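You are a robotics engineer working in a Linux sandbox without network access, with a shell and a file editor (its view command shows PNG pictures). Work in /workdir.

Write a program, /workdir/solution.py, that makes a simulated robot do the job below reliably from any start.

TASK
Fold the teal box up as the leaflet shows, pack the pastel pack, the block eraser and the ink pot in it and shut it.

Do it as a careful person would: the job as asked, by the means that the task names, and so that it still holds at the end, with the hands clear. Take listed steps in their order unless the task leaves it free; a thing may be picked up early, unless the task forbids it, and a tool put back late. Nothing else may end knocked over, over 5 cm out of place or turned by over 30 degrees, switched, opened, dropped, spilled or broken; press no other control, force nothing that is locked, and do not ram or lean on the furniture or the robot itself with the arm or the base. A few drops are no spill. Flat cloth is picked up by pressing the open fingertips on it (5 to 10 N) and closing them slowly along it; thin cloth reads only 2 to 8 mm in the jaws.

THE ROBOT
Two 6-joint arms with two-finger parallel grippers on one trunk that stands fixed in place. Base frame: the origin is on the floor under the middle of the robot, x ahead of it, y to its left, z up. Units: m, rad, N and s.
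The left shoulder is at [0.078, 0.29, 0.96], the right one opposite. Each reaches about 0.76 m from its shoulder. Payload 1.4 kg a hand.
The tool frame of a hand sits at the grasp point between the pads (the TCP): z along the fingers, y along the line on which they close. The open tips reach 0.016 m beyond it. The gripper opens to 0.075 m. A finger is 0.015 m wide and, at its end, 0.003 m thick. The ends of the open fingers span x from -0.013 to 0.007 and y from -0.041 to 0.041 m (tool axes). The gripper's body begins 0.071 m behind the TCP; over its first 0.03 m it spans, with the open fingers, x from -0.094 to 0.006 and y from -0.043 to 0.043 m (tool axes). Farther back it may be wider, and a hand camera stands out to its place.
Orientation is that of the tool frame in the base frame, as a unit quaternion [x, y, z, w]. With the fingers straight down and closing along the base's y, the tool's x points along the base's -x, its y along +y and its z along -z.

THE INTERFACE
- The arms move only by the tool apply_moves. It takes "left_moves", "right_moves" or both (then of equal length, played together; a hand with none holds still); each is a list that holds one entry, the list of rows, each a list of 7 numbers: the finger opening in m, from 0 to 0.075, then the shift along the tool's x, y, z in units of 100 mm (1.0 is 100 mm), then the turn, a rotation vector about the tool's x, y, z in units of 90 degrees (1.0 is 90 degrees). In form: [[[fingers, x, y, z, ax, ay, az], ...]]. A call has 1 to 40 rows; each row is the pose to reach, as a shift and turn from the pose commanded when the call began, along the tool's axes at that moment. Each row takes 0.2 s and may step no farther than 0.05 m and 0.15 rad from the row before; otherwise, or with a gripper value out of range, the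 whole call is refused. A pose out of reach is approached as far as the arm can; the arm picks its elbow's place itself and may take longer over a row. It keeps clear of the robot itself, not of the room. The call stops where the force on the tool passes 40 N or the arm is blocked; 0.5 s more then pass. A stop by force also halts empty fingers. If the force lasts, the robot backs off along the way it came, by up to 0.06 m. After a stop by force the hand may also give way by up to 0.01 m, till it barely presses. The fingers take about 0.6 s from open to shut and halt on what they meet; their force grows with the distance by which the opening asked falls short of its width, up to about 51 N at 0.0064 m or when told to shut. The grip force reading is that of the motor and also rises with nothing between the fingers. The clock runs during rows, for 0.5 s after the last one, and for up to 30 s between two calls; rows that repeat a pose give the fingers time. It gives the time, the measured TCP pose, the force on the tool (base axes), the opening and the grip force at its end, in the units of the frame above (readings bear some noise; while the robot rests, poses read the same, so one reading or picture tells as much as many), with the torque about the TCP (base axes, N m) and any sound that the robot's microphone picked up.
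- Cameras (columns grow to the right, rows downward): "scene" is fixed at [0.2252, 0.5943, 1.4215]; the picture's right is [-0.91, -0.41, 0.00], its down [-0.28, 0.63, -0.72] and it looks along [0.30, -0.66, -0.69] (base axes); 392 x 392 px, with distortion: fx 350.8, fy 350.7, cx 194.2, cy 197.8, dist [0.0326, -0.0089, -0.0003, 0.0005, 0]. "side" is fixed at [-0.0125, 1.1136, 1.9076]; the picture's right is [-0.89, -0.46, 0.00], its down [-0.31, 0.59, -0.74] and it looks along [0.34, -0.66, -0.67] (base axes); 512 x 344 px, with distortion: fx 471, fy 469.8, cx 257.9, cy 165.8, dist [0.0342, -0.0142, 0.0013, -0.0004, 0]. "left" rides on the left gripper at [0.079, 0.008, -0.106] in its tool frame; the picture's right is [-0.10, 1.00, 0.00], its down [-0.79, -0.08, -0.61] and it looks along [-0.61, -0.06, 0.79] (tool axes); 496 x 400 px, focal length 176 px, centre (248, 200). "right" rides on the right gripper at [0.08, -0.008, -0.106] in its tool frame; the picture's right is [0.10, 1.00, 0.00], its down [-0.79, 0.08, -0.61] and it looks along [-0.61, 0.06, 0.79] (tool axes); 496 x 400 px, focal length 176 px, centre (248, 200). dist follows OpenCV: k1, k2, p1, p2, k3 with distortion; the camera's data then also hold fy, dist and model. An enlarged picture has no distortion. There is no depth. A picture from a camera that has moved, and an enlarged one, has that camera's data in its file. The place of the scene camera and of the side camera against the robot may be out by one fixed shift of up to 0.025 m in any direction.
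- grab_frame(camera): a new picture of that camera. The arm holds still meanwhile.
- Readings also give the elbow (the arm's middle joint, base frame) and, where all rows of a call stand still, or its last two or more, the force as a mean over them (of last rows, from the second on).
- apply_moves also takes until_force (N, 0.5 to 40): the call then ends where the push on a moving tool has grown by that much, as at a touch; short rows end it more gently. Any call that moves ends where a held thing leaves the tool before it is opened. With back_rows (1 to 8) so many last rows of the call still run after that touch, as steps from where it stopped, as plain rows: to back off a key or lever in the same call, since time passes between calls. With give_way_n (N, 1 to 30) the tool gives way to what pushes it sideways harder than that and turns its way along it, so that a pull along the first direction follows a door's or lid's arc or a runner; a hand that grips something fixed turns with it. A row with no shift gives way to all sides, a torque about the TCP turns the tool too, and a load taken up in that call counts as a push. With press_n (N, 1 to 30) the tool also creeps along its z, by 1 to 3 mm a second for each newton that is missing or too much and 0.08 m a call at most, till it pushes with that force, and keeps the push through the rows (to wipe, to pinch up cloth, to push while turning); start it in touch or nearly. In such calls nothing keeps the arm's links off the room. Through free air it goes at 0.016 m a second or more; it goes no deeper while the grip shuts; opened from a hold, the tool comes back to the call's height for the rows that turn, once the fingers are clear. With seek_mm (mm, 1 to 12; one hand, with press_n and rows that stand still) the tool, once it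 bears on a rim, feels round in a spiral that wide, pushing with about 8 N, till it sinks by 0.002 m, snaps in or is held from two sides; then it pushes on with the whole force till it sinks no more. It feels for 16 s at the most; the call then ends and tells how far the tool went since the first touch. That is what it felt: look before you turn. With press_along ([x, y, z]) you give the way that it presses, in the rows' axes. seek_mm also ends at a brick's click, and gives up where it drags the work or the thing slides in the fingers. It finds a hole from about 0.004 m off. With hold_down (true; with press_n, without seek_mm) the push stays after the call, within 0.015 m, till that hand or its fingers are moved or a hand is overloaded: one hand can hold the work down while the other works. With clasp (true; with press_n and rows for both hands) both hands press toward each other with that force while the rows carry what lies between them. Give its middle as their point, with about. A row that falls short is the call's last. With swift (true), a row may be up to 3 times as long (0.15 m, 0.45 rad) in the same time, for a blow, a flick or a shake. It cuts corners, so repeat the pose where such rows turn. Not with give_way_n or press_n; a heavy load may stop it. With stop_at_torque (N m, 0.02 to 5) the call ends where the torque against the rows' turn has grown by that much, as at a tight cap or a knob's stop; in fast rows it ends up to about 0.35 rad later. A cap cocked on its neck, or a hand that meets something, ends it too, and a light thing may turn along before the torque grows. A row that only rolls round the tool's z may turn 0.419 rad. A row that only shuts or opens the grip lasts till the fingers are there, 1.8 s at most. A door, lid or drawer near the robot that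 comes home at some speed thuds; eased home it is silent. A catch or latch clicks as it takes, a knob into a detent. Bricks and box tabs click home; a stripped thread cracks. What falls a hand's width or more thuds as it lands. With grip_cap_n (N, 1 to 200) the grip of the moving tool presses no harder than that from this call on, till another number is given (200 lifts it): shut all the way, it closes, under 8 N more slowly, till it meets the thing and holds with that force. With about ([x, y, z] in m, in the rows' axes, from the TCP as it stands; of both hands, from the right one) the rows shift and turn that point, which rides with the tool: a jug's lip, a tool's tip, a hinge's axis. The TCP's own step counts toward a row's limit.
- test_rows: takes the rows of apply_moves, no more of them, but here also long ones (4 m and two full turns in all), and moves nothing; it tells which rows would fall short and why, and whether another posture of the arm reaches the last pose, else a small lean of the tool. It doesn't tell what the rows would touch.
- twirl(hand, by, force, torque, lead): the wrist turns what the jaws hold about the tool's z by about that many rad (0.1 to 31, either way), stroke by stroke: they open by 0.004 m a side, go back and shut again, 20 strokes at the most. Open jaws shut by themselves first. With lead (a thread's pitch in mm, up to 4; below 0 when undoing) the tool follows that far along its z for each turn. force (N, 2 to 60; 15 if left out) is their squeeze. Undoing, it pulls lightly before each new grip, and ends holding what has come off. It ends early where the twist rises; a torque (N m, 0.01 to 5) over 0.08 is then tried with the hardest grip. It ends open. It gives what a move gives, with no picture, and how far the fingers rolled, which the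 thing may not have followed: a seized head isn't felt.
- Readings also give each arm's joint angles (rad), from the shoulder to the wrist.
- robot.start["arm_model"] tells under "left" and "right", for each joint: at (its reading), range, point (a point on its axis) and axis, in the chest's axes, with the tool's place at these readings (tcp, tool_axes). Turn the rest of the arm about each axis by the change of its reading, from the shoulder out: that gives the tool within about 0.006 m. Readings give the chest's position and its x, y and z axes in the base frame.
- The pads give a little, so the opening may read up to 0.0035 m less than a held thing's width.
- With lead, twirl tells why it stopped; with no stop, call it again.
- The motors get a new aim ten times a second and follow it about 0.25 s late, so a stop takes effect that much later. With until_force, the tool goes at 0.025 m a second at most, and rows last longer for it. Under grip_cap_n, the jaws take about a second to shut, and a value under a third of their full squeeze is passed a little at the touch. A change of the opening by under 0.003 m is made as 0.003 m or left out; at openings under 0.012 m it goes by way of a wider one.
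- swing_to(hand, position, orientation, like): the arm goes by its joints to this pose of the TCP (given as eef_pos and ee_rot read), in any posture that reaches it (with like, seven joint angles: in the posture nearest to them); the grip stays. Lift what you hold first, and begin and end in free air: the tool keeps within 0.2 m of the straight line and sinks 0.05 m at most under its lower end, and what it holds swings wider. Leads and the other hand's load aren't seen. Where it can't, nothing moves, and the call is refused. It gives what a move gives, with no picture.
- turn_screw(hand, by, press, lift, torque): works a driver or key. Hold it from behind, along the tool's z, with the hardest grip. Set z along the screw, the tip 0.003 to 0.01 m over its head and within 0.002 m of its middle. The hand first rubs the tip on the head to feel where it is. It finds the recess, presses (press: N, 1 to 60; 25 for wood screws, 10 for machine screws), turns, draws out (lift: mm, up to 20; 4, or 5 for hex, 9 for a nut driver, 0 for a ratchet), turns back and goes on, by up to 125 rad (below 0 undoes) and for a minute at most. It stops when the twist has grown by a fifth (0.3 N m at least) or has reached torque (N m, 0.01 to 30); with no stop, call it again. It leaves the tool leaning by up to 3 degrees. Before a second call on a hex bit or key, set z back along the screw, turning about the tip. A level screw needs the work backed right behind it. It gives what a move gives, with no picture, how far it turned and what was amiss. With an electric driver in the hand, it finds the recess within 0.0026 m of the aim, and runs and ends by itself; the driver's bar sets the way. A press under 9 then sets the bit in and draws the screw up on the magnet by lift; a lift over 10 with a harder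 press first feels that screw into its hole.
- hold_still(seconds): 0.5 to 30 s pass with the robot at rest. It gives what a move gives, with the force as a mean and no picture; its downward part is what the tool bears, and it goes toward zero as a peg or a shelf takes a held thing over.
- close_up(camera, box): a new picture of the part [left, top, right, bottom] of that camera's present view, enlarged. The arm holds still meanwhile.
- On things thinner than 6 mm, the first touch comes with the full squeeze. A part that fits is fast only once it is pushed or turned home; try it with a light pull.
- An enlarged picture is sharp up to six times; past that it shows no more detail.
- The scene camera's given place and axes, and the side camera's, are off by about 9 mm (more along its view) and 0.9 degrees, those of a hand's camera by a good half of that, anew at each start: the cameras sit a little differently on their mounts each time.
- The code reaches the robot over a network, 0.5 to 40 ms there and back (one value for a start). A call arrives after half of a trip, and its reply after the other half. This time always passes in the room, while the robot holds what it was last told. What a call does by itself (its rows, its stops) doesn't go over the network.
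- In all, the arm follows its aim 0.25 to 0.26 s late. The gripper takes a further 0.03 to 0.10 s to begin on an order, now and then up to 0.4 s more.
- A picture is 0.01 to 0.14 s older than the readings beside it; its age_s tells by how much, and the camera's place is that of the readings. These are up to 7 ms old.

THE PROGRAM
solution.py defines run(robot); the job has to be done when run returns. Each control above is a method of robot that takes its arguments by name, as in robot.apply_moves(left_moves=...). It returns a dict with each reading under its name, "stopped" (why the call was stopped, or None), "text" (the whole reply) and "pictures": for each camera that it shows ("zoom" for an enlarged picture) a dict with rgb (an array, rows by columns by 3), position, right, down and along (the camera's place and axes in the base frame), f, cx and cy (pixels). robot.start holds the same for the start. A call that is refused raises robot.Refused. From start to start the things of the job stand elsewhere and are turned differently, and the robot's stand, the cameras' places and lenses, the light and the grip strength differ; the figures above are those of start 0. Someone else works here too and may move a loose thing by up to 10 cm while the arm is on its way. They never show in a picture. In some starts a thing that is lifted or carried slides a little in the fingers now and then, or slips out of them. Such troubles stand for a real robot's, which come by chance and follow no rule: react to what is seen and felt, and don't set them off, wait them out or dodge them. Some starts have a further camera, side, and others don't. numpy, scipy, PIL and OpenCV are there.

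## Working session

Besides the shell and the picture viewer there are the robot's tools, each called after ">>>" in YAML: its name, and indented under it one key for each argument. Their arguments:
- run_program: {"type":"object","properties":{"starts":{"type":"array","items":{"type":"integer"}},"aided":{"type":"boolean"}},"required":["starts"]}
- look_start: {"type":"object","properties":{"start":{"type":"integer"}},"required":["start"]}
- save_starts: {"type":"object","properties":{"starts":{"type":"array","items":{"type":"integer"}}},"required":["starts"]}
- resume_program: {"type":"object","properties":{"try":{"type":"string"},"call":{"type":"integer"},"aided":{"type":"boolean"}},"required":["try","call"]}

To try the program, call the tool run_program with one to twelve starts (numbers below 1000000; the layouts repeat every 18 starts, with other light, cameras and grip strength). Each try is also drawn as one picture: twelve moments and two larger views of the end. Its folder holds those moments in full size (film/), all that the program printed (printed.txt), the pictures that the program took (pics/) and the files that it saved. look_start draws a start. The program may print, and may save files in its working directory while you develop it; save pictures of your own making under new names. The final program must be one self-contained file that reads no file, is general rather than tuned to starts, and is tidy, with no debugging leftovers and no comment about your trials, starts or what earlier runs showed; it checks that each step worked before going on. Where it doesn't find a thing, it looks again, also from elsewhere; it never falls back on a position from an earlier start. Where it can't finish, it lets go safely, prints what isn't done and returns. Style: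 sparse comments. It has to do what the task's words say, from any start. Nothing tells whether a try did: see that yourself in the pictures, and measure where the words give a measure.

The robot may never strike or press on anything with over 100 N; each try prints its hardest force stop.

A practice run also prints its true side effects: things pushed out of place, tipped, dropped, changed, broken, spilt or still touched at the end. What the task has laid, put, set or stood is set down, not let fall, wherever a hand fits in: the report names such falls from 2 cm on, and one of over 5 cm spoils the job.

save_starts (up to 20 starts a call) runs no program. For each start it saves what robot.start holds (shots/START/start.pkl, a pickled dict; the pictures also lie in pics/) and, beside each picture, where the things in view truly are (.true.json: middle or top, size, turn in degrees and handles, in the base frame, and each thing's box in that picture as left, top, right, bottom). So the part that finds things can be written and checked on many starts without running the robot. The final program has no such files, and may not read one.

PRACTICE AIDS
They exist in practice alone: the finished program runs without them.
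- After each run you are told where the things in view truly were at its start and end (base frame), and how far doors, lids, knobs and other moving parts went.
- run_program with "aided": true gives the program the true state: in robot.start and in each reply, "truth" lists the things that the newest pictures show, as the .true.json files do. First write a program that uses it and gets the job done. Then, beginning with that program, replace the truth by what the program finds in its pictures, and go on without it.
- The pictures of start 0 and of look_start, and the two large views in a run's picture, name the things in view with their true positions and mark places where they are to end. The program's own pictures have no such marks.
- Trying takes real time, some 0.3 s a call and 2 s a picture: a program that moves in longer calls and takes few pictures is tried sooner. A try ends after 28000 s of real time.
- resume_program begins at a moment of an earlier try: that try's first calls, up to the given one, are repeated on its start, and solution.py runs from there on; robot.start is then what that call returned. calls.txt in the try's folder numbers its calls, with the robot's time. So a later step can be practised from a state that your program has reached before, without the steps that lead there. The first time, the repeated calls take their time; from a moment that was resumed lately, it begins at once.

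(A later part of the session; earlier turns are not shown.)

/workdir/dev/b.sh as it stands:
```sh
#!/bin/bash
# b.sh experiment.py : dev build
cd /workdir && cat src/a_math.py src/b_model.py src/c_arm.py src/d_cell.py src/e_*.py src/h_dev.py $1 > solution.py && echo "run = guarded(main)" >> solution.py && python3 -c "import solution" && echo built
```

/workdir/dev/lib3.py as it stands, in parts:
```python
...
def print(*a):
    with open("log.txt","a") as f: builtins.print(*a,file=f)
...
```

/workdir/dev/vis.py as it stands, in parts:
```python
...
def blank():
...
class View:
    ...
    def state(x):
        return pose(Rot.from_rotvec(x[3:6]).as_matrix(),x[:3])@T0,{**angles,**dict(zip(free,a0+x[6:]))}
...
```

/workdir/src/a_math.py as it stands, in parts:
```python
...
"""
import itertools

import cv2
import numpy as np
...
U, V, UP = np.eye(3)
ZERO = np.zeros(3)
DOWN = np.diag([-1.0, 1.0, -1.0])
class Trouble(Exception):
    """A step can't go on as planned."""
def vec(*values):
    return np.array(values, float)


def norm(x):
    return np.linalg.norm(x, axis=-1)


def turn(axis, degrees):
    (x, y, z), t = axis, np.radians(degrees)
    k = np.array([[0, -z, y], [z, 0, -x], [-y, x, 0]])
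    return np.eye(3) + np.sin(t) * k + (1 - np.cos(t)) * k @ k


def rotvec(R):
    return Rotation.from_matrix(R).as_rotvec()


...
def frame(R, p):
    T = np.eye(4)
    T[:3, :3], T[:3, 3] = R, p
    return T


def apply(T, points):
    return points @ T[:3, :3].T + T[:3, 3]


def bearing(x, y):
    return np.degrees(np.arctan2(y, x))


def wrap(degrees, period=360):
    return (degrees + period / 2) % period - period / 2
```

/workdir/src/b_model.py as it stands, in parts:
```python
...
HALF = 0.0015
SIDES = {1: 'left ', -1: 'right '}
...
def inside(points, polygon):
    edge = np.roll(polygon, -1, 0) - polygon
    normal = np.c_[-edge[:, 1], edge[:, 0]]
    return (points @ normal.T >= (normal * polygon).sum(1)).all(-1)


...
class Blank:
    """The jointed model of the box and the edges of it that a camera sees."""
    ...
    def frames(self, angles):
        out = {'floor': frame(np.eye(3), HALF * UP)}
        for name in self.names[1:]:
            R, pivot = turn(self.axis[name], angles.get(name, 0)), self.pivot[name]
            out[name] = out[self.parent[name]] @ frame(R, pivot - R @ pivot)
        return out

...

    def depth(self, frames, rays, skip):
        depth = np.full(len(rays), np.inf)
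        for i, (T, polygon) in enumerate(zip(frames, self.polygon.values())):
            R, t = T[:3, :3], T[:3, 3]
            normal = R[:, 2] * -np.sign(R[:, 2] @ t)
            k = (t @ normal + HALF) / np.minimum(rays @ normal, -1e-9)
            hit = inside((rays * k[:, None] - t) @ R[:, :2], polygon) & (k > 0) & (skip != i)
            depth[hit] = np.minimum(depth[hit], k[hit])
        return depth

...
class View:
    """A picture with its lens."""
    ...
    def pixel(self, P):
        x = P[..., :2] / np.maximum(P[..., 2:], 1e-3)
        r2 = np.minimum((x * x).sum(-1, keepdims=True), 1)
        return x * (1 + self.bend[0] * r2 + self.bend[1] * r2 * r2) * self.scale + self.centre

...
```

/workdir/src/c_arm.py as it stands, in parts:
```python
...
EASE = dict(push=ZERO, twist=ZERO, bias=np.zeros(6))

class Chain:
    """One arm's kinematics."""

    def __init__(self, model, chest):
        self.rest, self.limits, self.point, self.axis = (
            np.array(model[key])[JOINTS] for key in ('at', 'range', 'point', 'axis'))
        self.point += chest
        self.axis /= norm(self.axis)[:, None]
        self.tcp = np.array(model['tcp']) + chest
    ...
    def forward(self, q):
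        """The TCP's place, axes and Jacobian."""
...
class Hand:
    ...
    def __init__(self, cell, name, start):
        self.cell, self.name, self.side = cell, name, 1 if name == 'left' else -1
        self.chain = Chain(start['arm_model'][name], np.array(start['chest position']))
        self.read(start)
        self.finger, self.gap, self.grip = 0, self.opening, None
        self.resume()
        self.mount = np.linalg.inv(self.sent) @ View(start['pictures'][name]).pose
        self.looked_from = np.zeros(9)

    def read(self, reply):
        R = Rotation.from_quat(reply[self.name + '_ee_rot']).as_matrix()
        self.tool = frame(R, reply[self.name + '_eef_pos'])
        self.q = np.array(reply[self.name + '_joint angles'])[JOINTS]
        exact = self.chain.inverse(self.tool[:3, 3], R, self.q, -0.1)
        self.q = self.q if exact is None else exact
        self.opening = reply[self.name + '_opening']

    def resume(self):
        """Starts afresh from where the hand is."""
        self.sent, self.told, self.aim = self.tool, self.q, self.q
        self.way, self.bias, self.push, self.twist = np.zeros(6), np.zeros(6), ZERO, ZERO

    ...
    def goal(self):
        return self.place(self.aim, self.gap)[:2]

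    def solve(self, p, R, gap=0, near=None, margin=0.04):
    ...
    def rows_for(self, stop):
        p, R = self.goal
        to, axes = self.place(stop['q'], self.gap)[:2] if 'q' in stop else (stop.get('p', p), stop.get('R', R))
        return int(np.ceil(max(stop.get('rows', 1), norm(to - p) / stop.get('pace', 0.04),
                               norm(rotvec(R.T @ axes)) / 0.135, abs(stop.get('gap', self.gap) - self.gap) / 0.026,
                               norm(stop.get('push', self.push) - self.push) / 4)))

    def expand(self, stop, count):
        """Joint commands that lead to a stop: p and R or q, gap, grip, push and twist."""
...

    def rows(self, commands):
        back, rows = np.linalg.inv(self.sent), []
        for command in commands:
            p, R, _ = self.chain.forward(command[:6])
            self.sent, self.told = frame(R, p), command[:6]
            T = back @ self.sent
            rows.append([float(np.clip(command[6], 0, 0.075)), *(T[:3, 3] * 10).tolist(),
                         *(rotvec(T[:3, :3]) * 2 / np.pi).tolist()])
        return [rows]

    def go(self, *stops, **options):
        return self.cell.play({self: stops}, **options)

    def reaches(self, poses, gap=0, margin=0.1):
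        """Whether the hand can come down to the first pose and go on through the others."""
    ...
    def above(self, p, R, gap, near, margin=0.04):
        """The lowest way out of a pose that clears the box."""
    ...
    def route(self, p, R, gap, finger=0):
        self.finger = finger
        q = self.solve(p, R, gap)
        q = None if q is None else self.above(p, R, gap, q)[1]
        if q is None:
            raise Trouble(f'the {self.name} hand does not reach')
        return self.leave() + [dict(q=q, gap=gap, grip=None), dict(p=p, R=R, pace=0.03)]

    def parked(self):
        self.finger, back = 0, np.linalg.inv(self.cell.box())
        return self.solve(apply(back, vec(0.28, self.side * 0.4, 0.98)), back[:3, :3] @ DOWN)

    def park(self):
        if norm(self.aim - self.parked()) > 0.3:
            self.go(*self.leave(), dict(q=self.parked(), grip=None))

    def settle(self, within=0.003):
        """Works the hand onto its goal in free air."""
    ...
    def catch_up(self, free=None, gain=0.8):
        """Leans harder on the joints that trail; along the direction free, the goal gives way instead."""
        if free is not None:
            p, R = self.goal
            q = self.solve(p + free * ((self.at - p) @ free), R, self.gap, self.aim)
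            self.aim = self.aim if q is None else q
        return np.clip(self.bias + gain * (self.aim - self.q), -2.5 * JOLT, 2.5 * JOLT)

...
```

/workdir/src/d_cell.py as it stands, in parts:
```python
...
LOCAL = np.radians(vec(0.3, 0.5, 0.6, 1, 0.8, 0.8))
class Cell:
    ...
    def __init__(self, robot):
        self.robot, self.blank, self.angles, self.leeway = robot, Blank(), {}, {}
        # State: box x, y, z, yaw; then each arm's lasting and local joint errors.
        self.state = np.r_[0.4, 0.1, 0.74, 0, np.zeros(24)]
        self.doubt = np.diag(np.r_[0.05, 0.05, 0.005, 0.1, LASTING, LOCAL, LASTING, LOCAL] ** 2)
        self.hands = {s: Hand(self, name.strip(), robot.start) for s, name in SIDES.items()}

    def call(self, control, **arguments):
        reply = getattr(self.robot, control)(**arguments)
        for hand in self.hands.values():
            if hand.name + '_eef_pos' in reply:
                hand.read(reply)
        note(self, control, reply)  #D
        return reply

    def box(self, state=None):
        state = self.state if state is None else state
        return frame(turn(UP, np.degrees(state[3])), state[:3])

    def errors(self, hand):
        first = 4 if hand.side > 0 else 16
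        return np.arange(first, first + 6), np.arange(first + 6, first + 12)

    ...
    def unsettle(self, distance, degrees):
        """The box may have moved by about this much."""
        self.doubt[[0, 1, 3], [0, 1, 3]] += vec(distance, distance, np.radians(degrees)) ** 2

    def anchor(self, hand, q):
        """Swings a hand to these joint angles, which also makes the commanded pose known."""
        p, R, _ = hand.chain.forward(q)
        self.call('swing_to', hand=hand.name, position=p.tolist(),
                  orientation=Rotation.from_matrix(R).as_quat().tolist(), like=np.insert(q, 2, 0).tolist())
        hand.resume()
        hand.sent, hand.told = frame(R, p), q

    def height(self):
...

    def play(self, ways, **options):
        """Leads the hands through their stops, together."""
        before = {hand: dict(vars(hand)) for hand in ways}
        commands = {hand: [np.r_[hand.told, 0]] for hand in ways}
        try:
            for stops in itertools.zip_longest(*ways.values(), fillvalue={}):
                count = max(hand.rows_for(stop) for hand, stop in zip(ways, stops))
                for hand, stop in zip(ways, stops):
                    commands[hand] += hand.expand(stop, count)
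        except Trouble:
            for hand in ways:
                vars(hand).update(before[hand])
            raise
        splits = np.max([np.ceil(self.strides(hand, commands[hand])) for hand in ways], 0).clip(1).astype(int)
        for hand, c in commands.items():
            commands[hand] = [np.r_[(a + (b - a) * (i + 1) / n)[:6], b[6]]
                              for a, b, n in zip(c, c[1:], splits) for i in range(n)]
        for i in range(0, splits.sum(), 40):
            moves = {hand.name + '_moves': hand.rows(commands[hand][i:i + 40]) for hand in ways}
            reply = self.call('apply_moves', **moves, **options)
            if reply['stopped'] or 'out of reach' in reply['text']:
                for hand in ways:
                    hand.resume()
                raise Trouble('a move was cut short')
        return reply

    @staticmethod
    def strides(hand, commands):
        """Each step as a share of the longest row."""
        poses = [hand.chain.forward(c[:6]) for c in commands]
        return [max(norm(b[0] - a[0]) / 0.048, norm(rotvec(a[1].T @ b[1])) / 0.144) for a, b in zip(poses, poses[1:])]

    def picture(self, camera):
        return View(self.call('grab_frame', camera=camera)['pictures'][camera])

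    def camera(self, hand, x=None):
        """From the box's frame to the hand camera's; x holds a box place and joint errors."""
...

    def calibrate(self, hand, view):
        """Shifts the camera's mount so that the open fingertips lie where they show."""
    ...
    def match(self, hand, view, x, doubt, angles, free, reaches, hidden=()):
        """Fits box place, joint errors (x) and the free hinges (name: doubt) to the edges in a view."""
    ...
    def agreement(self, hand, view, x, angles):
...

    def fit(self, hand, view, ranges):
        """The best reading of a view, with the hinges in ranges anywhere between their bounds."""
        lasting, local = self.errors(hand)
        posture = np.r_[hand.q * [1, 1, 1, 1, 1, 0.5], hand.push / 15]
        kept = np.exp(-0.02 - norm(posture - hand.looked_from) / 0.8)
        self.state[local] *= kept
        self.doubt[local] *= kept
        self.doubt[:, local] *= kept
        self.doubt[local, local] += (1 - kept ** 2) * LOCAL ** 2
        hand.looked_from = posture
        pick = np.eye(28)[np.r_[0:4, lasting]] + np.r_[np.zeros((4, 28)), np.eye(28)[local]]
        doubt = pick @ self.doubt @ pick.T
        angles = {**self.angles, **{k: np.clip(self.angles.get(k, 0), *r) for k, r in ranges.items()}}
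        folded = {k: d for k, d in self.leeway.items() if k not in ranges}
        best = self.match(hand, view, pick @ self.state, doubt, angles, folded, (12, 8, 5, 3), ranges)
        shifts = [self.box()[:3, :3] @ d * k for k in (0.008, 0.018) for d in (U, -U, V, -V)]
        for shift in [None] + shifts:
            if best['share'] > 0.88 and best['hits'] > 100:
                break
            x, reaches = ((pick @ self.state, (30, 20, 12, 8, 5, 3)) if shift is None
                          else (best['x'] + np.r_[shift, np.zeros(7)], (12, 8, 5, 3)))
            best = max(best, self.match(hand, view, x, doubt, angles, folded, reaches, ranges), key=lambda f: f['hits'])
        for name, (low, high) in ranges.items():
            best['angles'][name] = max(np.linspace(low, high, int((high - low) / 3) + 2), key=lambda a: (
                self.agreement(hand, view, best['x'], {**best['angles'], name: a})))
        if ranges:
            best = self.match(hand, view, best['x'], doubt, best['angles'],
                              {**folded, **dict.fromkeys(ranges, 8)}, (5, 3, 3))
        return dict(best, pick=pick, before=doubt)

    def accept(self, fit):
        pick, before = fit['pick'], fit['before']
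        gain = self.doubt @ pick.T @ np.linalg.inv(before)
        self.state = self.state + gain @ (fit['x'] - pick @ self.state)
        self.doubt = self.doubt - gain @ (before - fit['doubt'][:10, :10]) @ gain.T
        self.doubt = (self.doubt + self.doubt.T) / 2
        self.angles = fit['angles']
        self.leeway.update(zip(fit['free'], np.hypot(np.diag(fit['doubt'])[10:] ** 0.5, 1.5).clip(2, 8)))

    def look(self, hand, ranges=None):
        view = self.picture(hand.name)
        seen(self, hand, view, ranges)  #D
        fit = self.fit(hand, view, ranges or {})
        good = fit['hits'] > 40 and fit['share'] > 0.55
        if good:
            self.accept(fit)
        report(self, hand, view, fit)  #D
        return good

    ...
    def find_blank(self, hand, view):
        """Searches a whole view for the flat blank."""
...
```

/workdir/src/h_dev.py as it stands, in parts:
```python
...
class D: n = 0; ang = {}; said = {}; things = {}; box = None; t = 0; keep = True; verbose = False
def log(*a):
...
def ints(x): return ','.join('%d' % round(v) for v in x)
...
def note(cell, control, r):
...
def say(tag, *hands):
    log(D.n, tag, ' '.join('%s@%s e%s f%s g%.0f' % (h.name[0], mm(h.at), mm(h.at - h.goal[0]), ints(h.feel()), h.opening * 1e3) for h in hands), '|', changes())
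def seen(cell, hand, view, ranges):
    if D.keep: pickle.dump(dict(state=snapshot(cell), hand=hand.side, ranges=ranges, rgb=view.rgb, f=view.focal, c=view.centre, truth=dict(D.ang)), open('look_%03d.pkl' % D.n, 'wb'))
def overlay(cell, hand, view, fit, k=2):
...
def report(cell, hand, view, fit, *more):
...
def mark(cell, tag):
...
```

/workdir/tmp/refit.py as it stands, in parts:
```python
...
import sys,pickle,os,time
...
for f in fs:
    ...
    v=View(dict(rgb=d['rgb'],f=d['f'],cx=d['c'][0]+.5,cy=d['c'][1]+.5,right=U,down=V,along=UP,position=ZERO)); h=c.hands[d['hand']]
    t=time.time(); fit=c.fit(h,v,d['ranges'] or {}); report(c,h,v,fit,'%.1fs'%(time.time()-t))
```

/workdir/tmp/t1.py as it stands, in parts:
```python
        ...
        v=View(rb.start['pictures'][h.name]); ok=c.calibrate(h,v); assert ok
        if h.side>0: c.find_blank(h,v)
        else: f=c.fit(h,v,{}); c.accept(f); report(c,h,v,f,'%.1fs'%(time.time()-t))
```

```bash
cd /workdir
python3 - <<'EOF'
p='/workdir/src/d_cell.py'; s=open(p).read()
s=s.replace("self.robot, self.blank, self.angles, self.leeway = robot, Blank(), {}, {}","self.robot, self.blank = robot, Blank()\n        self.angles, self.leeway, self.unsure = {}, {}, {}")
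old=s[s.index("    def play(self"):s.index("    def picture(self")]
new='''    def play(self, ways, **options):
        """Leads the hands through their stops, together."""
        before = {hand: dict(vars(hand)) for hand in ways}
        commands = {hand: [] for hand in ways}
        try:
            for stops in itertools.zip_longest(*ways.values(), fillvalue={}):
                count = max(hand.rows_for(stop) for hand, stop in zip(ways, stops))
                for hand, stop in zip(ways, stops):
                    commands[hand] += hand.expand(stop, count)
        except Trouble:
            for hand in ways:
                vars(hand).update(before[hand])
            raise
        while any(commands.values()):
            splits = np.max([hand.strides(commands[hand]) for hand in ways], 0)
            for hand, c in commands.items():
                commands[hand] = [np.r_[(a + (b - a) * (i + 1) / n)[:6], b[6]]
                                  for a, b, n in zip([np.r_[hand.told, 0]] + c, c, splits) for i in range(n)]
            moves = {hand.name + '_moves': hand.rows(commands[hand][:40]) for hand in ways}
            reply, done = self.call('apply_moves', **moves, **options), 40
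            slip = re.search(r'stopped in row (\\d+).*held thing left', reply['text'])
            if slip:
                done = int(slip[1]) - 1
                for hand in ways:
                    hand.sent, hand.told = hand.tool, hand.q
            elif reply['stopped'] or 'out of reach' in reply['text']:
                for hand in ways:
                    hand.resume()
                    hand.adrift = not reply['stopped']
                raise Trouble('a move was cut short')
            commands = {hand: c[done:] for hand, c in commands.items()}
        return reply

'''
s=s.replace(old,new)
s=s.replace("""        hand.sent, hand.told = frame(R, p), q
""","""        hand.sent, hand.told, hand.adrift = frame(R, p), q, False
""")
old=s[s.index("    def fit(self, hand, view, ranges):"):s.index("    def accept(self")]
new='''    def fit(self, hand, view, wide=False):
        """The best reading of a view, with the unsure hinges anywhere between their bounds."""
        lasting, local = self.errors(hand)
        posture = np.r_[hand.q * [1, 1, 1, 1, 1, 0.5], hand.push / 15]
        kept = np.exp(-0.02 - norm(posture - hand.looked_from) / 0.8)
        self.state[local] *= kept
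        self.doubt[local] *= kept
        self.doubt[:, local] *= kept
        self.doubt[local, local] += (1 - kept ** 2) * LOCAL ** 2
        hand.looked_from = posture
        pick = np.eye(28)[np.r_[0:4, lasting]] + np.r_[np.zeros((4, 28)), np.eye(28)[local]]
        doubt, ranges = pick @ self.doubt @ pick.T, self.unsure
        angles = {**self.angles, **{k: np.clip(self.angles.get(k, 0), *r) for k, r in ranges.items()}}
        folded = {k: d for k, d in self.leeway.items() if k not in ranges}
        best = self.match(hand, view, pick @ self.state, doubt, angles, folded, (12, 8, 5, 3), ranges)
        step, yaws = (0.025, (0, 0.12, -0.12, 0.25, -0.25)) if wide else (0.01, (0,))
        for yaw, way in itertools.product(yaws, (ZERO, U, -U, V, -V)):
            if best['share'] > 0.85 and best['hits'] > 100:
                break
            x = pick @ self.state + np.r_[step * way, yaw, np.zeros(6)]
            other = self.match(hand, view, x, doubt, angles, folded, (24, 14, 8, 5, 3), ranges)
            best = max(best, other, key=lambda f: f['hits'])
        for name, (low, high) in list(ranges.items()) * min(len(ranges), 2):
            best['angles'][name] = max(np.linspace(low, high, int((high - low) / 3) + 2), key=lambda a: (
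                self.agreement(hand, view, best['x'], {**best['angles'], name: a})))
        if ranges:
            best = self.match(hand, view, best['x'], doubt, best['angles'],
                              {**folded, **dict.fromkeys(ranges, 8)}, (5, 3, 3))
        return dict(best, pick=pick, before=doubt)

'''
s=s.replace(old,new)
s=s.replace("""        self.angles = fit['angles']
""","""        self.angles, self.unsure = fit['angles'], {}
""")
old=s[s.index("    def look(self, hand, ranges=None):"):]
new='''    def expect(self, name, angle, low, high):
        """A hinge is about to move; the next look reads it anew."""
        self.angles[name], self.unsure[name] = angle, (low, high)

    def look(self, hand):
        view = self.picture(hand.name)
        seen(self, hand, view)  #D
        fit = self.fit(hand, view)
        if fit['share'] < 0.7:
            doubt = self.doubt.copy()
            self.unsettle(0.03, 10)
            moved = self.fit(hand, view, wide=True)
            fit, self.doubt = (moved, self.doubt) if moved['hits'] > 1.15 * fit['hits'] else (fit, doubt)
        report(self, hand, view, fit)  #D
        if fit['hits'] < 40 or fit['share'] < 0.6:
            raise Trouble('the box is not seen where it should be')
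        self.accept(fit)
        return view

    def search(self, hand, view):
        """Seeks the box all over the table."""
        T = self.camera(hand) @ np.linalg.inv(self.box())
        votes = np.pad(np.where(view.teal > 0.3, 1, -1) * ~view.blocked, 1)
        places = np.array(list(itertools.product(np.arange(0.2, 0.65, 0.015), np.arange(-0.2, 0.4, 0.015), [self.state[2]])))
        points, guesses = self.blank.surface(self.angles), []
        for yaw in range(-180, 180, 6):
            at = view.pixel(apply(T, places)[:, None] + points @ (T[:3, :3] @ turn(UP, yaw)).T)
            col, row = np.clip(at + 1.5, 0, np.array(votes.shape[::-1]) - 1).astype(int).T
            score = votes[row, col].sum(0)
            guesses.append((score.max(), *places[score.argmax(), :2], yaw))
        best, fits, before = max(guesses), [], self.state[:4].copy()
        self.unsettle(0.05, 8)
        for _, x, y, yaw in best, max(g for g in guesses if abs(wrap(g[3] - best[3])) > 120):
            self.state[[0, 1, 3]] = x, y, np.radians(yaw)
            fits.append((self.fit(hand, view), self.state[:4].copy()))
        fit, place = max(fits, key=lambda f: f[0]['hits'])
        good = fit['hits'] > 90 and fit['share'] > 0.65
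        self.state[:4] = place if good else before
        if good:
            self.accept(fit)
        report(self, hand, view, fit)  #D
        return good
'''
s=s.replace(old,new)
open(p,'w').write(s)

p='/workdir/src/a_math.py'; s=open(p).read(); s=s.replace("import itertools\n","import itertools\nimport re\n"); open(p,'w').write(s)

p='/workdir/src/b_model.py'; s=open(p).read()
s=s.replace('''    def depth(self, frames''','''    def surface(self, angles):
        grid = np.array(list(itertools.product(np.arange(-0.15, 0.26, 0.0202), np.arange(-0.14, 0.145, 0.02), [0])))
        return np.vstack([apply(T, grid[inside(grid[:, :2], self.polygon[k])]) for k, T in self.frames(angles).items()])

    def depth(self, frames''')
open(p,'w').write(s)

p='/workdir/src/c_arm.py'; s=open(p).read()
s=s.replace("self.finger, self.gap, self.grip = 0, self.opening, None","self.finger, self.gap, self.grip, self.adrift = 0, self.opening, None, True")
s=s.replace('''    def rows(self, commands):''','''    def strides(self, commands):
        """How many rows each command needs."""
        poses = [self.chain.forward(c[:6]) for c in [self.told] + commands]
        return [int(max(norm(b[0] - a[0]) / 0.048, norm(rotvec(a[1].T @ b[1])) / 0.144)) + 1
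                for a, b in zip(poses, poses[1:])]

    def rows(self, commands):''')
open(p,'w').write(s)

p='/workdir/src/h_dev.py'; s=open(p).read()
s=s.replace("def seen(cell, hand, view, ranges):","def seen(cell, hand, view):").replace("ranges=ranges, ","")
open(p,'w').write(s)
EOF
cat > src/e_job.py <<'EOF'
# ---------------------------------------------------------------- the job


def first(plans):
    for plan in plans:
        return plan
    raise Trouble('no hand reaches')


class Job(Cell):

    def begin(self):
        views = {hand: View(self.robot.start['pictures'][hand.name]) for hand in self.hands.values()}
        for hand, view in views.items():
            self.calibrate(hand, view)
        left, right = views
        if not self.search(left, views[left]):
            raise Trouble('the blank was not found')
        self.accept(self.fit(right, views[right]))
        for hand in views:
            self.anchor(hand, hand.parked())

    def let_go(self):
        for hand in sorted(self.hands.values(), key=lambda hand: norm(hand.push)):
            if hand.adrift:
                self.anchor(hand, hand.q)
            if norm(hand.aim - hand.parked()) > 0.3:
                self.withdraw(hand, max(hand.opening, 0.012), 0.03)
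                hand.park()

    def survey(self):
        """Finds the box anew from high above."""
        self.let_go()
        for s, x, y in (1, 0.3, 0.15), (-1, 0.32, -0.05), (1, 0.4, 0.2):
            hand = self.hands[s]
            hand.go(dict(q=hand.overhead(x, y), gap=0.075))
            found = self.search(hand, self.picture(hand.name))
            hand.park()
            if found:
                return
        raise Trouble('the box was not found')

    def achieve(self, what, done, step, tries=6):
        """Repeats a step until the box shows that it worked."""
        for _ in range(tries):
            if done():
                return
            try:
                step()
            except Trouble as trouble:
                say('!! %s: %s' % (what, trouble))  #D
                self.survey()
        if not done():
            raise Trouble(what + ' failed')

    def angle(self, name):
        return self.angles.get(name, 0)

    @property
    def ahead(self):
        """1 where the lid points away from the robot, else -1."""
        return 1 if np.cos(self.state[3]) > 0 else -1

    def facing(self, pitch=0, yaw=0):
        """Fingers down and square to the box, then rolled by yaw and tipped away from the robot by pitch."""
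        return turn(V, -pitch * self.ahead) @ turn(UP, yaw + 90 * (1 - self.ahead)) @ DOWN

    def hold(self, hand, spot, away, push):
        """Presses the box down at a spot with shut fingertips, leaning out of the other hand's way."""
        if norm(hand.push - push) < 1 and norm(hand.at - spot) < 0.015:
            return
        self.hands[-hand.side].park()
        hand.finger = 0
        options = (turn(np.cross(UP, away), 22) @ self.facing(pitch) for pitch in range(0, 50, 5))
        R = first(R for R in options if hand.reaches([(spot + 0.025 * UP, R), (spot, R)], margin=0.2))
        hand.go(*hand.route(spot + 0.025 * UP, R, 0))
        hand.settle(0.003)
        self.look(hand)
        hand.go(dict(p=spot, R=R, pace=0.012), dict(push=push * UP), dict(push=push))
        say('hold', hand)  #D

    def swing(self, hand, R, pivot, axis, out, course, thrust=0):
        """Leads a fingertip round a hinge through (angle, radius, force); with thrust it bears on a panel's edge."""
        def polar(p):
            arm = p - pivot
            return wrap(bearing(arm @ out, arm @ np.cross(axis, out)) - 90) + 90, norm(np.cross(arm, axis))

        edge = polar(hand.at)[1]
        for i, (to, radius, force) in enumerate(course):
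            for _ in range(4):
                bias = hand.catch_up(turn(axis, polar(hand.at)[0]) @ out if thrust else None)
                (start, inner), before, stops = polar(hand.goal[0]), hand.push, []
                count = int(abs(to - start) / 4) + 1
                for t in np.arange(1, count + 1) / count:
                    e = turn(axis, start + t * (to - start)) @ out
                    push = force * np.cross(axis, e) - thrust * e
                    stops.append(dict(p=pivot + e * (edge if thrust else inner + t * (radius - inner)), R=R,
                                      bias=bias, push=push if i and not thrust else before + t * (push - before)))
                hand.go(*stops)
                angle, r = polar(hand.at)
                say('swing %.0f: %.0f r%.0f' % (to, angle, r * 1e3), hand) if D.verbose else 0  #D
                if thrust and (abs(r - edge) > 0.005 or angle > to + 20):
                    return
                if angle > to - (2 if i == len(course) - 1 and not thrust else 7):
                    break

    def fold_side(self, s):
        """Lifts a flat side by its edge; once it stands off the table, gets under it and bends it well over."""
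        name, out, axis = SIDES[s] + 'side', s * V, s * U
        worker, holder = self.hands[s * self.ahead], self.hands[-s * self.ahead]
        pivot, now = vec(0, s * 0.1015, HALF), self.angle(name)
        self.hold(holder, vec(0, -s * 0.04, 2 * HALF), -out, 5 * out - 22 * UP)
        worker.finger = worker.side
        places = [pivot + vec(0, s * v, w) for v, w in ((0.06, 0), (0.06, 0.06), (-0.03, 0.02), (0, 0.06))]
        options = (turn(axis, -10 if now < 7 else -20) @ self.facing(pitch) for pitch in range(0, 50, 5))
        R = first(R for R in options if worker.reaches([(p, R) for p in places], 0.04, 0.2))
        if now < 7:
            edge = pivot + 0.0435 * out - HALF * UP
            worker.go(*worker.route(edge + 0.01 * out + 0.02 * UP, R, 0.04, worker.side))
            worker.settle()
            self.look(worker)
            self.expect(name, 12, 0, 70)
            worker.go(dict(p=edge + 0.008 * out, R=R, pace=0.01), dict(push=-5 * UP, rows=2),
                      dict(p=edge - 0.004 * out, pace=0.004), dict(push=-5 * UP - 11 * out, rows=3),
                      dict(push=-11 * out))
            self.swing(worker, R, pivot, axis, out, [(10, 0, 3.5), (22, 0, 5), (34, 0, 4), (44, 0, 4)], 11)
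            worker.go(dict(push=ZERO), dict(EASE, p=pivot + 0.05 * out + 0.055 * UP, pace=0.01))
        else:
            start = max(0, now - 35)
            self.expect(name, 79, 0, 100)
            worker.go(*worker.route(pivot + 0.06 * out + 0.04 * UP, R, 0.04, worker.side),
                      dict(p=pivot + turn(axis, start) @ out * 0.056, push=-2 * UP * (start == 0), pace=0.015),
                      dict(p=pivot + turn(axis, start) @ out * 0.036, pace=0.006), dict(push=-2.5 * out))
            course = [(35, 0.034, 2), (75, 0.032, 2.5), (110, 0.032, 2.5), (125, 0.032, 2.5), (131, 0.032, 2.5)]
            self.swing(worker, R, pivot, axis, out, [c for c in course if c[0] > start + 15])
            self.call('hold_still', seconds=12)
            worker.go(EASE, dict(p=pivot + 0.02 * out + 0.055 * UP, pace=0.01))
        self.look(holder)

    def grasp(self, name, spot, along, flip, tilt, angles):
        """The pose of fingertips that reach along a panel to a spot on it, one on each face."""
        T = self.blank.frames({**self.angles, **angles})[name]
        y, z = flip * T[:3, 2], T[:3, :3] @ along
        return apply(T, spot), np.c_[np.cross(y, z), y, z] @ turn(V, tilt)

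    def straddle(self, hand, pose, gap, depth=0.035):
        """Brings the open fingers over a panel's edge. pose() gives their place from the newest estimate."""
        hand.go(*hand.route(*backed(pose(), depth), gap))
        hand.settle()
        self.look(hand)
        hand.go(*trail([backed(pose(), depth), pose()], pace=0.012))
        hand.settle()

    def withdraw(self, hand, gap=0.025, depth=0.04):
        hand.go(dict(EASE, gap=gap, grip=None, rows=3), dict(p=backed(hand.goal, depth)[0], pace=0.015))

    def shift(self, s, x, y, yaw):
        """Takes the box by a raised side and slides it to a place in the base frame."""
        name, hand = SIDES[s] + 'side', self.hands[s * self.ahead]

        def pose(flip, tilt):
            return self.grasp(name, vec(0, s * 0.127, 0), -s * V, flip, tilt, {})

        def moved(p, R):
            T = np.linalg.inv(self.box()) @ self.box(vec(x, y, self.state[2], np.radians(yaw)))
            return apply(T, p) + 0.002 * UP, T[:3, :3] @ R

        hand.finger = 0
        way = first((flip, tilt) for tilt in (0, -12, -24, -36) for flip in SIDES if hand.reaches(
            [backed(pose(flip, tilt)), pose(flip, tilt), moved(*pose(flip, tilt))], margin=0.15))
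        self.hands[-hand.side].park()
        self.straddle(hand, lambda: pose(*way), 0.03)
        hand.go(dict(gap=0.003, grip=0, rows=3))
        p, R, _ = hand.place(hand.q, 0)
        hand.go(*trail([moved(p, R)], pace=0.015))
        hand.settle()
        T = self.box() @ frame(*hand.place(hand.q, 0)[1::-1]) @ np.linalg.inv(frame(R, p))
        self.state[[0, 1, 3]] = *T[:2, 3], np.radians(bearing(*T[:2, 0]))
        self.unsettle(0.005, 2)
        self.expect(name, self.angle(name), 60, 100)
        self.withdraw(hand)
        self.look(hand)

    def fold_ear(self, s, e):
        """One stroke: takes an ear loosely between the fingers and rolls it in."""
        side, name = SIDES[s] + 'side', SIDES[s] + ('front ear' if e < 0 else 'back ear')
        worker, now = self.hands[s * self.ahead], self.angle(name)
        self.hold(self.hands[-s * self.ahead], vec(-0.01, -s * 0.045, 2 * HALF), -s * V, -20 * UP)
        worker.finger = 0

        def pose(angle, slope, flip, tilt):
            depth = 0.126 - 0.004 * (angle - now) / 150
            spot = vec(e * (0.09 if flip * s * e < 0 else 0.097), s * depth, 0)
            return self.grasp(name, spot, -s * V, flip, tilt, {side: slope, name: angle})

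        def start(course, way):
            return pose(now, self.angles[side], *way[1:])[0], pose(course[0], *way)[1]

        def plans():
            for last, tilt in itertools.product((150, 125, 100, 75, 55), (0, -12, 12)):
                for lead, flip in itertools.product((0, 20, 40), SIDES):
                    course, way = np.linspace(now + lead, last, 7), (80, flip, tilt)
                    poses = [backed(start(course, way)), start(course, way)] + [pose(a, *way) for a in course]
                    if last > now * 1.8 + 15 and worker.reaches(poses, margin=0.14):
                        yield course, way

        course, way = first(plans())
        log('plan', name, ints(course[[0, -1]]), way)  #D
        self.straddle(worker, lambda: start(course, way), 0.036)
        self.expect(name, 0.57 * course[-1], 0, 120)
        self.expect(side, 79, 60, 95)
        self.unsettle(0.003, 2)
        worker.go(*trail([pose(course[0], *way)], gap=0.0045, rows=5), *trail((pose(a, *way) for a in course[1:]), pace=0.008))
        say('rolled', worker)  #D
        self.call('hold_still', seconds=8 if course[-1] > 140 else 1)
        back = np.linspace(course[-1], max(course[0], self.angles[name]), 4)[1:]
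        worker.go(*trail((pose(a, *way) for a in back), pace=0.01))
        self.withdraw(worker, 0.02)
        self.look(worker)

    def rock(self, e):
        """Breaks the front (-1) or back (1) crease: tips the box by a side so that the table bends it."""
        name, hinge = 'front' if e < 0 else 'back', vec(e * 0.064, 0, 0)

        def pose(s, tilt, angle=0, slide=0):
            p, R = self.grasp(SIDES[s] + 'side', vec(-0.012, s * 0.121, 0), -s * V, -s, tilt, {})
            tip = turn(V, e * angle)
            return hinge + tip @ (p - hinge) + (slide * U + 0.003 * UP) * angle / 60, tip @ R

        def plans():
            leans = (8, 0) if e < 0 else (-30, -36)
            for last, slide, s, tilt in itertools.product((62, 54, 46), (0, 0.03, 0.06, 0.09), SIDES, leans):
                hand, course = self.hands[s], np.linspace(0, last, 6)
                hand.finger = 0
                if hand.reaches([backed(pose(s, tilt))] + [pose(s, tilt, a, -e * slide) for a in course], margin=0.14):
                    yield hand, (s, tilt), course, -e * slide

        hand, way, course, slide = first(plans())
        log('plan rock', way, course[-1], slide)  #D
        self.hands[-hand.side].park()
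        self.straddle(hand, lambda: pose(*way), 0.03)
        hand.go(dict(gap=0.003, grip=0, rows=3))
        stops = trail((pose(*way, a, slide) for a in course), pace=0.01)
        self.expect(name, 0.45 * course[-1], 0, 60)
        self.unsettle(0.005, 2)
        hand.go(*stops[1:])
        say('rocked', hand)  #D
        self.call('hold_still', seconds=5)
        hand.go(*stops[-2::-1])
        self.withdraw(hand)
        self.look(hand)

    def roll_front(self):
        """Pushes the front wall up, rolls its inner wall over the ears and pinches it home."""
        worker, R, v = self.hands[1], self.facing(0, -90), 0.025
        self.hold(self.hands[-1], vec(0.15, -0.07, 2 * HALF), -V, -15 * UP)

        def lifted(a):
            return vec(-0.069, v, -0.011) + 0.09 * turn(V, a) @ -U

        def rolled(b):
            centre = vec(-0.064 + 0.0064 * min(b / 90, 1), v, 0.0448)
            p = centre + turn(V, b) @ vec(-0.002 - 0.002 * (b < 45), 0, 0.033)
            return dict(p=p, gap=max(p[0] + 0.07, 0), pace=0.006)

        worker.go(*worker.route(lifted(self.angles['front']) - 0.012 * U + 0.025 * UP, R, 0, 1))
        worker.settle()
        self.look(worker)
        now = self.angles['front']
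        worker.go(dict(p=lifted(now) - 0.012 * U, R=R, pace=0.012), dict(p=lifted(now) + 0.003 * U, pace=0.005))
        say('touch', worker)  #D
        for name in 'front', 'top', 'inner':
            self.expect(name, 90, 0, 110)
        worker.go(*(dict(p=lifted(a) + 0.003 * U, pace=0.008) for a in np.linspace(now, 90, 7)[1:]))
        say('up', worker)  #D
        for course in (15, 30, 45), (60, 75, 90), (105, 120, 135), (150, 165, 180):
            worker.go(*map(rolled, course))
            say('roll %d' % course[-1], worker)  #D
        for gap in 0.009, 0.006, 0:
            worker.go(dict(p=vec(-0.056, v, 0.012), gap=0.0094, grip=gap, rows=3))
            say('pinch', worker)  #D
        self.withdraw(worker, 0.03, 0.05)
        self.look(worker)

    def fold_sides(self):
        for s, n in SIDES.items():
            self.achieve(f'folding up the {n}side', lambda: self.angle(n + 'side') > 72, lambda: self.fold_side(s), 8)

    def fold_ears(self):
        for s, (e, ear) in itertools.product((-1, 1), ((1, 'back ear'), (-1, 'front ear'))):
            name = SIDES[s] + ear
            self.achieve(f'folding in the {name}', lambda: self.angle(name) > 76, lambda: self.fold_ear(s, e))

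EOF
python3 - <<'EOF'
p='/workdir/src/c_arm.py'; s=open(p).read()
old=s[s.index("    def parked(self):"):s.index("    def park(self):")]
new='''    def overhead(self, x, y):
        """The joint angles for a place high over the table, in the base frame."""
        finger, self.finger, back = self.finger, 0, np.linalg.inv(self.cell.box())
        q, self.finger = self.solve(apply(back, vec(x, y, 0.98)), back[:3, :3] @ DOWN), finger
        return q

    def parked(self):
        return self.overhead(0.28, self.side * 0.4)

'''
new='''    def overhead(self, x, y):
        """The joint angles for a place high over the table, in the base frame."""
        back = np.linalg.inv(self.cell.box())
        return self.solve(apply(back, vec(x, y, 0.98)), back[:3, :3] @ DOWN)

    def parked(self):
        return self.overhead(0.28, self.side * 0.4)

'''
s=s.replace(old,new)
s=s.replace('''class Chain:''','''def backed(pose, depth=0.035):
    p, R = pose
    return p - depth * R[:, 2], R


def trail(poses, **options):
    return [dict(p=p, R=R, **options) for p, R in poses]


class Chain:''')
open(p,'w').write(s)
for f in ('t1','refit'):
    p='/workdir/tmp/%s.py'%f; s=open(p).read()
    s=s.replace('c.find_blank(h,v)','c.search(h,v)').replace('c.fit(h,v,{})','c.fit(h,v)')
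    s=s.replace("t=time.time(); fit=c.fit(h,v,d['ranges'] or {}); report(c,h,v,fit,'%.1fs'%(time.time()-t))","""if 'ranges' in d: c.unsure=d['ranges'] or {}
    c.picture=lambda n: v; D.keep=False; t=time.time()
    try: c.look(h)
    except Trouble as e: print(e)
    print('   %.1fs'%(time.time()-t), c.state[:4])""")
    open(p,'w').write(s)
EOF
python3 tmp/t1.py 2>&1 | awk '{printf "%s %s %s %s %s; ", $1,$3,$4,$5,$6}'; echo; python3 tmp/refit.py runs/028_start0/look_088.pkl runs/028_start15/look_{092,131,151,162}.pkl
```

```text
0 l 353 0.98 |; 0 r 302 0.96 1.9s; 1 l 321 0.97 |; 1 r 308 0.96 1.9s; 2 l 337 0.96 |; 2 r 279 0.97 1.9s; 3 l 301 0.95 |; 3 r 297 0.93 2.0s; 4 l 284 0.97 |; 4 r 218 0.96 1.9s; 5 l 269 0.93 |; 5 r 165 0.83 2.4s; 6 l 290 0.94 |; 6 r 296 0.97 1.9s; 7 l 342 0.95 |; 7 r 223 0.92 2.0s; 8 l 320 0.96 |; 8 r 280 0.94 2.0s; 9 l 252 0.85 |; 9 r 209 0.93 2.6s; 10 l 338 0.97 |; 10 r 220 0.87 2.2s; 11 l 267 0.94 |; 11 r 229 0.98 2.3s; 12 l 277 0.86 |; 12 r 305 0.92 2.2s; 13 l 349 0.95 |; 13 r 303 0.92 2.3s; 14 l 299 0.98 |; 14 r 249 0.94 2.2s; 15 l 318 0.98 |; 15 r 251 0.95 2.3s; 16 l 240 0.97 |; 16 r 252 0.97 2.2s; 17 l 350 0.97 |; 17 r 282 0.96 2.2s; 
88 look r 256 0.81 | 
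   2.3s [0.345 0.09  0.739 0.213]
92 look r 291 0.80 RBE 85(81) | 
   2.0s [0.359 0.102 0.741 0.139]
131 look l 219 0.88 RS 74(70) RBE 86(81) RFE 85(-1) | 
   2.1s [ 0.357  0.118  0.74  -0.041]
151 look l 268 0.71 RS 74(70) RFE 85(-1) | 
   5.1s [0.368 0.119 0.742 0.103]
162 look l 301 0.90 RS 73(70) RFE 85(-1) | 
   2.4s [0.37  0.113 0.74  0.104]
```

```bash
cd /workdir && cat > dev/x3.py <<'EOF'
def main(robot):
    j = Job(robot); note(j, 'start', robot.start)
    j.begin()
    j.fold_sides()
    mark(j, 'sides')
    j.shift(1, 0.36, 0.11, 0)
    j.fold_ears()
    for h in j.hands.values(): h.park()
    mark(j, 'ears')
    j.rock(-1)
    mark(j, 'rock')
    j.roll_front()
    mark(j, 'roll')
EOF
dev/b.sh dev/x3.py
```

```text
built
```

>>> run_program:
  starts: [0,15]
  aided: true

```text
start 0: the program ran to its end; ended at 358 s after 173 calls; force stops 0; side effects: kit box lid is still touched; picture: runs/029_start0/film.png
truly, at the start (base frame, m): teal box middle [0.411, 0.104, 0.741], turned -85.0 degrees; pastel pack middle [0.433, -0.11, 0.748], turned -36.0 degrees; teal box inside top [0.413, 0.104, 0.743], turned -85.0 degrees; block eraser middle [0.319, -0.12, 0.748], turned 38.0 degrees; ink pot middle [0.638, -0.056, 0.755], turned 167.0 degrees; teal box wall top middle [0.301, 0.094, 0.741], turned to -0.0 degrees (shut 90.0, open 0.0); teal box front wall middle [0.326, 0.096, 0.741], turned to -0.0 degrees (shut 90.0, open 0.0); teal box inner wall middle [0.276, 0.092, 0.741], turned to 0.0 degrees (shut 90.0, open 0.0); teal box left front ear middle [0.313, 0.219, 0.741], turned to -0.0 degrees (shut 90.0, open 0.0); teal box right front ear middle [0.334, -0.026, 0.741], turned to -0.0 degrees (shut 90.0, open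 0.0); teal box left side middle [0.4, 0.227, 0.741], turned to 0.0 degrees (shut 90.0, open 0.0); teal box right side middle [0.422, -0.019, 0.741], turned to 0.0 degrees (shut 90.0, open 0.0); teal box back wall middle [0.496, 0.111, 0.741], turned to -0.0 degrees (shut 90.0, open 0.0); teal box left back ear middle [0.485, 0.234, 0.741], turned to 0.0 degrees (shut 90.0, open 0.0); teal box right back ear middle [0.506, -0.011, 0.741], turned to 0.0 degrees (shut 90.0, open 0.0); teal box lid middle [0.577, 0.118, 0.741], turned to -0.0 degrees (shut 90.0, open 0.0)
truly, at the end (base frame, m): teal box middle [0.356, 0.113, 0.742], turned -87.0 degrees; pastel pack middle [0.433, -0.11, 0.748], turned -36.0 degrees; teal box inside top [0.357, 0.113, 0.743], turned -87.0 degrees; block eraser middle [0.319, -0.12, 0.748], turned 38.0 degrees; ink pot middle [0.638, -0.056, 0.755], turned 167.0 degrees; teal box inner wall middle [0.278, 0.108, 0.796], turned to 1.5 degrees (shut 90.0, open 0.0); teal box right lid wing middle [0.531, 0.009, 0.742], turned to 0.1 degrees (shut 90.0, open 0.0); teal box wall top middle [0.264, 0.107, 0.776], turned to 75.5 degrees (shut 90.0, open 0.0); teal box front wall middle [0.277, 0.108, 0.757], turned to 47.4 degrees (shut 90.0, open 0.0); teal box left front ear middle [0.291, 0.193, 0.771], turned to 92.3 degrees (shut 90.0, open 0.0); teal box lid middle [0.522, 0.122, 0.741], turned to 0.0 degrees (shut 90.0, open 0.0); teal box right back ear middle [0.424, 0.03, 0.77], turned to 84.1 degrees (shut 90.0, open 0.0); teal box back wall middle [0.441, 0.117, 0.741], turned to -0.0 degrees (shut 90.0, open 0.0); teal box left side middle [0.349, 0.222, 0.762], turned to 68.6 degrees (shut 90.0, open 0.0); teal box lid flap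 middle [0.597, 0.126, 0.741], turned to 0.0 degrees (shut 90.0, open 0.0); teal box right front ear middle [0.301, 0.026, 0.771], turned to 93.2 degrees (shut 90.0, open 0.0)
truly, parts that move: teal box wall top turns from 90 (shut) to 0 (open) degrees: -0 at the start, -0 to 75.6 on the way, 75.5 at the end; teal box front wall turns from 90 (shut) to 0 (open) degrees: -0 at the start, -0 to 104.7 on the way, 47.4 at the end; teal box inner wall turns from 90 (shut) to 0 (open) degrees: 0 at the start, 0 to 11.8 on the way, 1.5 at the end; teal box left front ear turns from 90 (shut) to 0 (open) degrees: -0 at the start, -1 to 150.5 on the way, 92.3 at the end; teal box right front ear turns from 90 (shut) to 0 (open) degrees: -0 at the start, -0.7 to 148.2 on the way, 93.2 at the end; teal box left side turns from 90 (shut) to 0 (open) degrees: 0 at the start, 0 to 134.7 on the way, 68.6 at the end; teal box right side turns from 90 (shut) to 0 (open) degrees: 0 at the start, 0 to 134.5 on the way, 77.7 at the end; teal box back wall turns from 90 (shut) to 0 (open) degrees: -0 at the start, -0.7 to 0.2 on the way, -0 at the end

start 15: the program ran to its end; ended at 346 s after 171 calls; force stops 0; side effects: kit box lid is still touched; picture: runs/029_start15/film.png
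truly, at the start (base frame, m): teal box middle [0.399, 0.13, 0.741], turned -80.0 degrees; pastel pack middle [0.305, -0.082, 0.748], turned -77.0 degrees; teal box inside top [0.401, 0.13, 0.743], turned -80.0 degrees; block eraser middle [0.453, -0.114, 0.748], turned 121.0 degrees; ink pot middle [0.527, -0.081, 0.755], turned 158.0 degrees; teal box front wall middle [0.315, 0.114, 0.741], turned to -0.0 degrees (shut 90.0, open 0.0); teal box wall top middle [0.29, 0.11, 0.741], turned to -0.0 degrees (shut 90.0, open 0.0); teal box inner wall middle [0.266, 0.105, 0.741], turned to 0.0 degrees (shut 90.0, open 0.0); teal box left front ear middle [0.29, 0.235, 0.741], turned to -0.0 degrees (shut 90.0, open 0.0); teal box right front ear middle [0.335, -0.007, 0.741], turned to -0.0 degrees (shut 90.0, open 0.0); teal box left side middle [0.377, 0.251, 0.741], turned to 0.0 degrees (shut 90.0, open 0.0); teal box right side middle [0.421, 0.009, 0.741], turned to 0.0 degrees (shut 90.0, open 0.0); teal box back wall middle [0.483, 0.145, 0.741], turned to -0.0 degrees (shut 90.0, open 0.0); teal box left back ear middle [0.461, 0.266, 0.741], turned to 0.0 degrees (shut 90.0, open 0.0); teal box right back ear middle [0.505, 0.024, 0.741], turned to 0.0 degrees (shut 90.0, open 0.0); teal box lid middle [0.562, 0.16, 0.741], turned to -0.0 degrees (shut 90.0, open 0.0)
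truly, at the end (base frame, m): teal box middle [0.363, 0.107, 0.742], turned -90.0 degrees; pastel pack middle [0.305, -0.082, 0.748], turned -77.0 degrees; teal box inside top [0.365, 0.107, 0.743], turned -90.0 degrees; block eraser middle [0.453, -0.114, 0.748], turned 121.0 degrees; ink pot middle [0.527, -0.081, 0.755], turned 158.0 degrees; teal box right lid wing middle [0.532, -0.006, 0.742], turned to 0.1 degrees (shut 90.0, open 0.0); teal box inner wall middle [0.238, 0.108, 0.777], turned to 1.3 degrees (shut 90.0, open 0.0); teal box wall top middle [0.259, 0.108, 0.764], turned to 1.3 degrees (shut 90.0, open 0.0); teal box lid middle [0.53, 0.107, 0.741], turned to 0.1 degrees (shut 90.0, open 0.0); teal box right back ear middle [0.426, 0.024, 0.768], turned to 86.0 degrees (shut 90.0, open 0.0); teal box front wall middle [0.28, 0.108, 0.752], turned to 28.7 degrees (shut 90.0, open 0.0); teal box back wall middle [0.449, 0.107, 0.742], turned to -0.1 degrees (shut 90.0, open 0.0); teal box left front ear middle [0.3, 0.188, 0.769], turned to 82.9 degrees (shut 90.0, open 0.0); teal box lid flap middle [0.606, 0.107, 0.741], turned to 0.0 degrees (shut 90.0, open 0.0); teal box right front ear middle [0.3, 0.027, 0.769], turned to 84.6 degrees (shut 90.0, open 0.0); teal box right side middle [0.363, 0.001, 0.763], turned to 76.6 degrees (shut 90.0, open 0.0)
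truly, parts that move: teal box front wall turns from 90 (shut) to 0 (open) degrees: -0 at the start, -0 to 57.7 on the way, 28.7 at the end; teal box wall top turns from 90 (shut) to 0 (open) degrees: -0 at the start, -0 to 2.9 on the way, 1.3 at the end; teal box inner wall turns from 90 (shut) to 0 (open) degrees: 0 at the start, 0 to 1.7 on the way, 1.3 at the end; teal box left front ear turns from 90 (shut) to 0 (open) degrees: -0 at the start, -0 to 144 on the way, 82.9 at the end; teal box right front ear turns from 90 (shut) to 0 (open) degrees: -0 at the start, -0.7 to 144.4 on the way, 84.6 at the end; teal box left side turns from 90 (shut) to 0 (open) degrees: 0 at the start, 0 to 133.5 on the way, 76.7 at the end; teal box right side turns from 90 (shut) to 0 (open) degrees: 0 at the start, 0 to 134.5 on the way, 76.6 at the end; teal box back wall turns from 90 (shut) to 0 (open) degrees: -0 at the start, -0.7 to 0.1 on the way, -0.1 at the end
```

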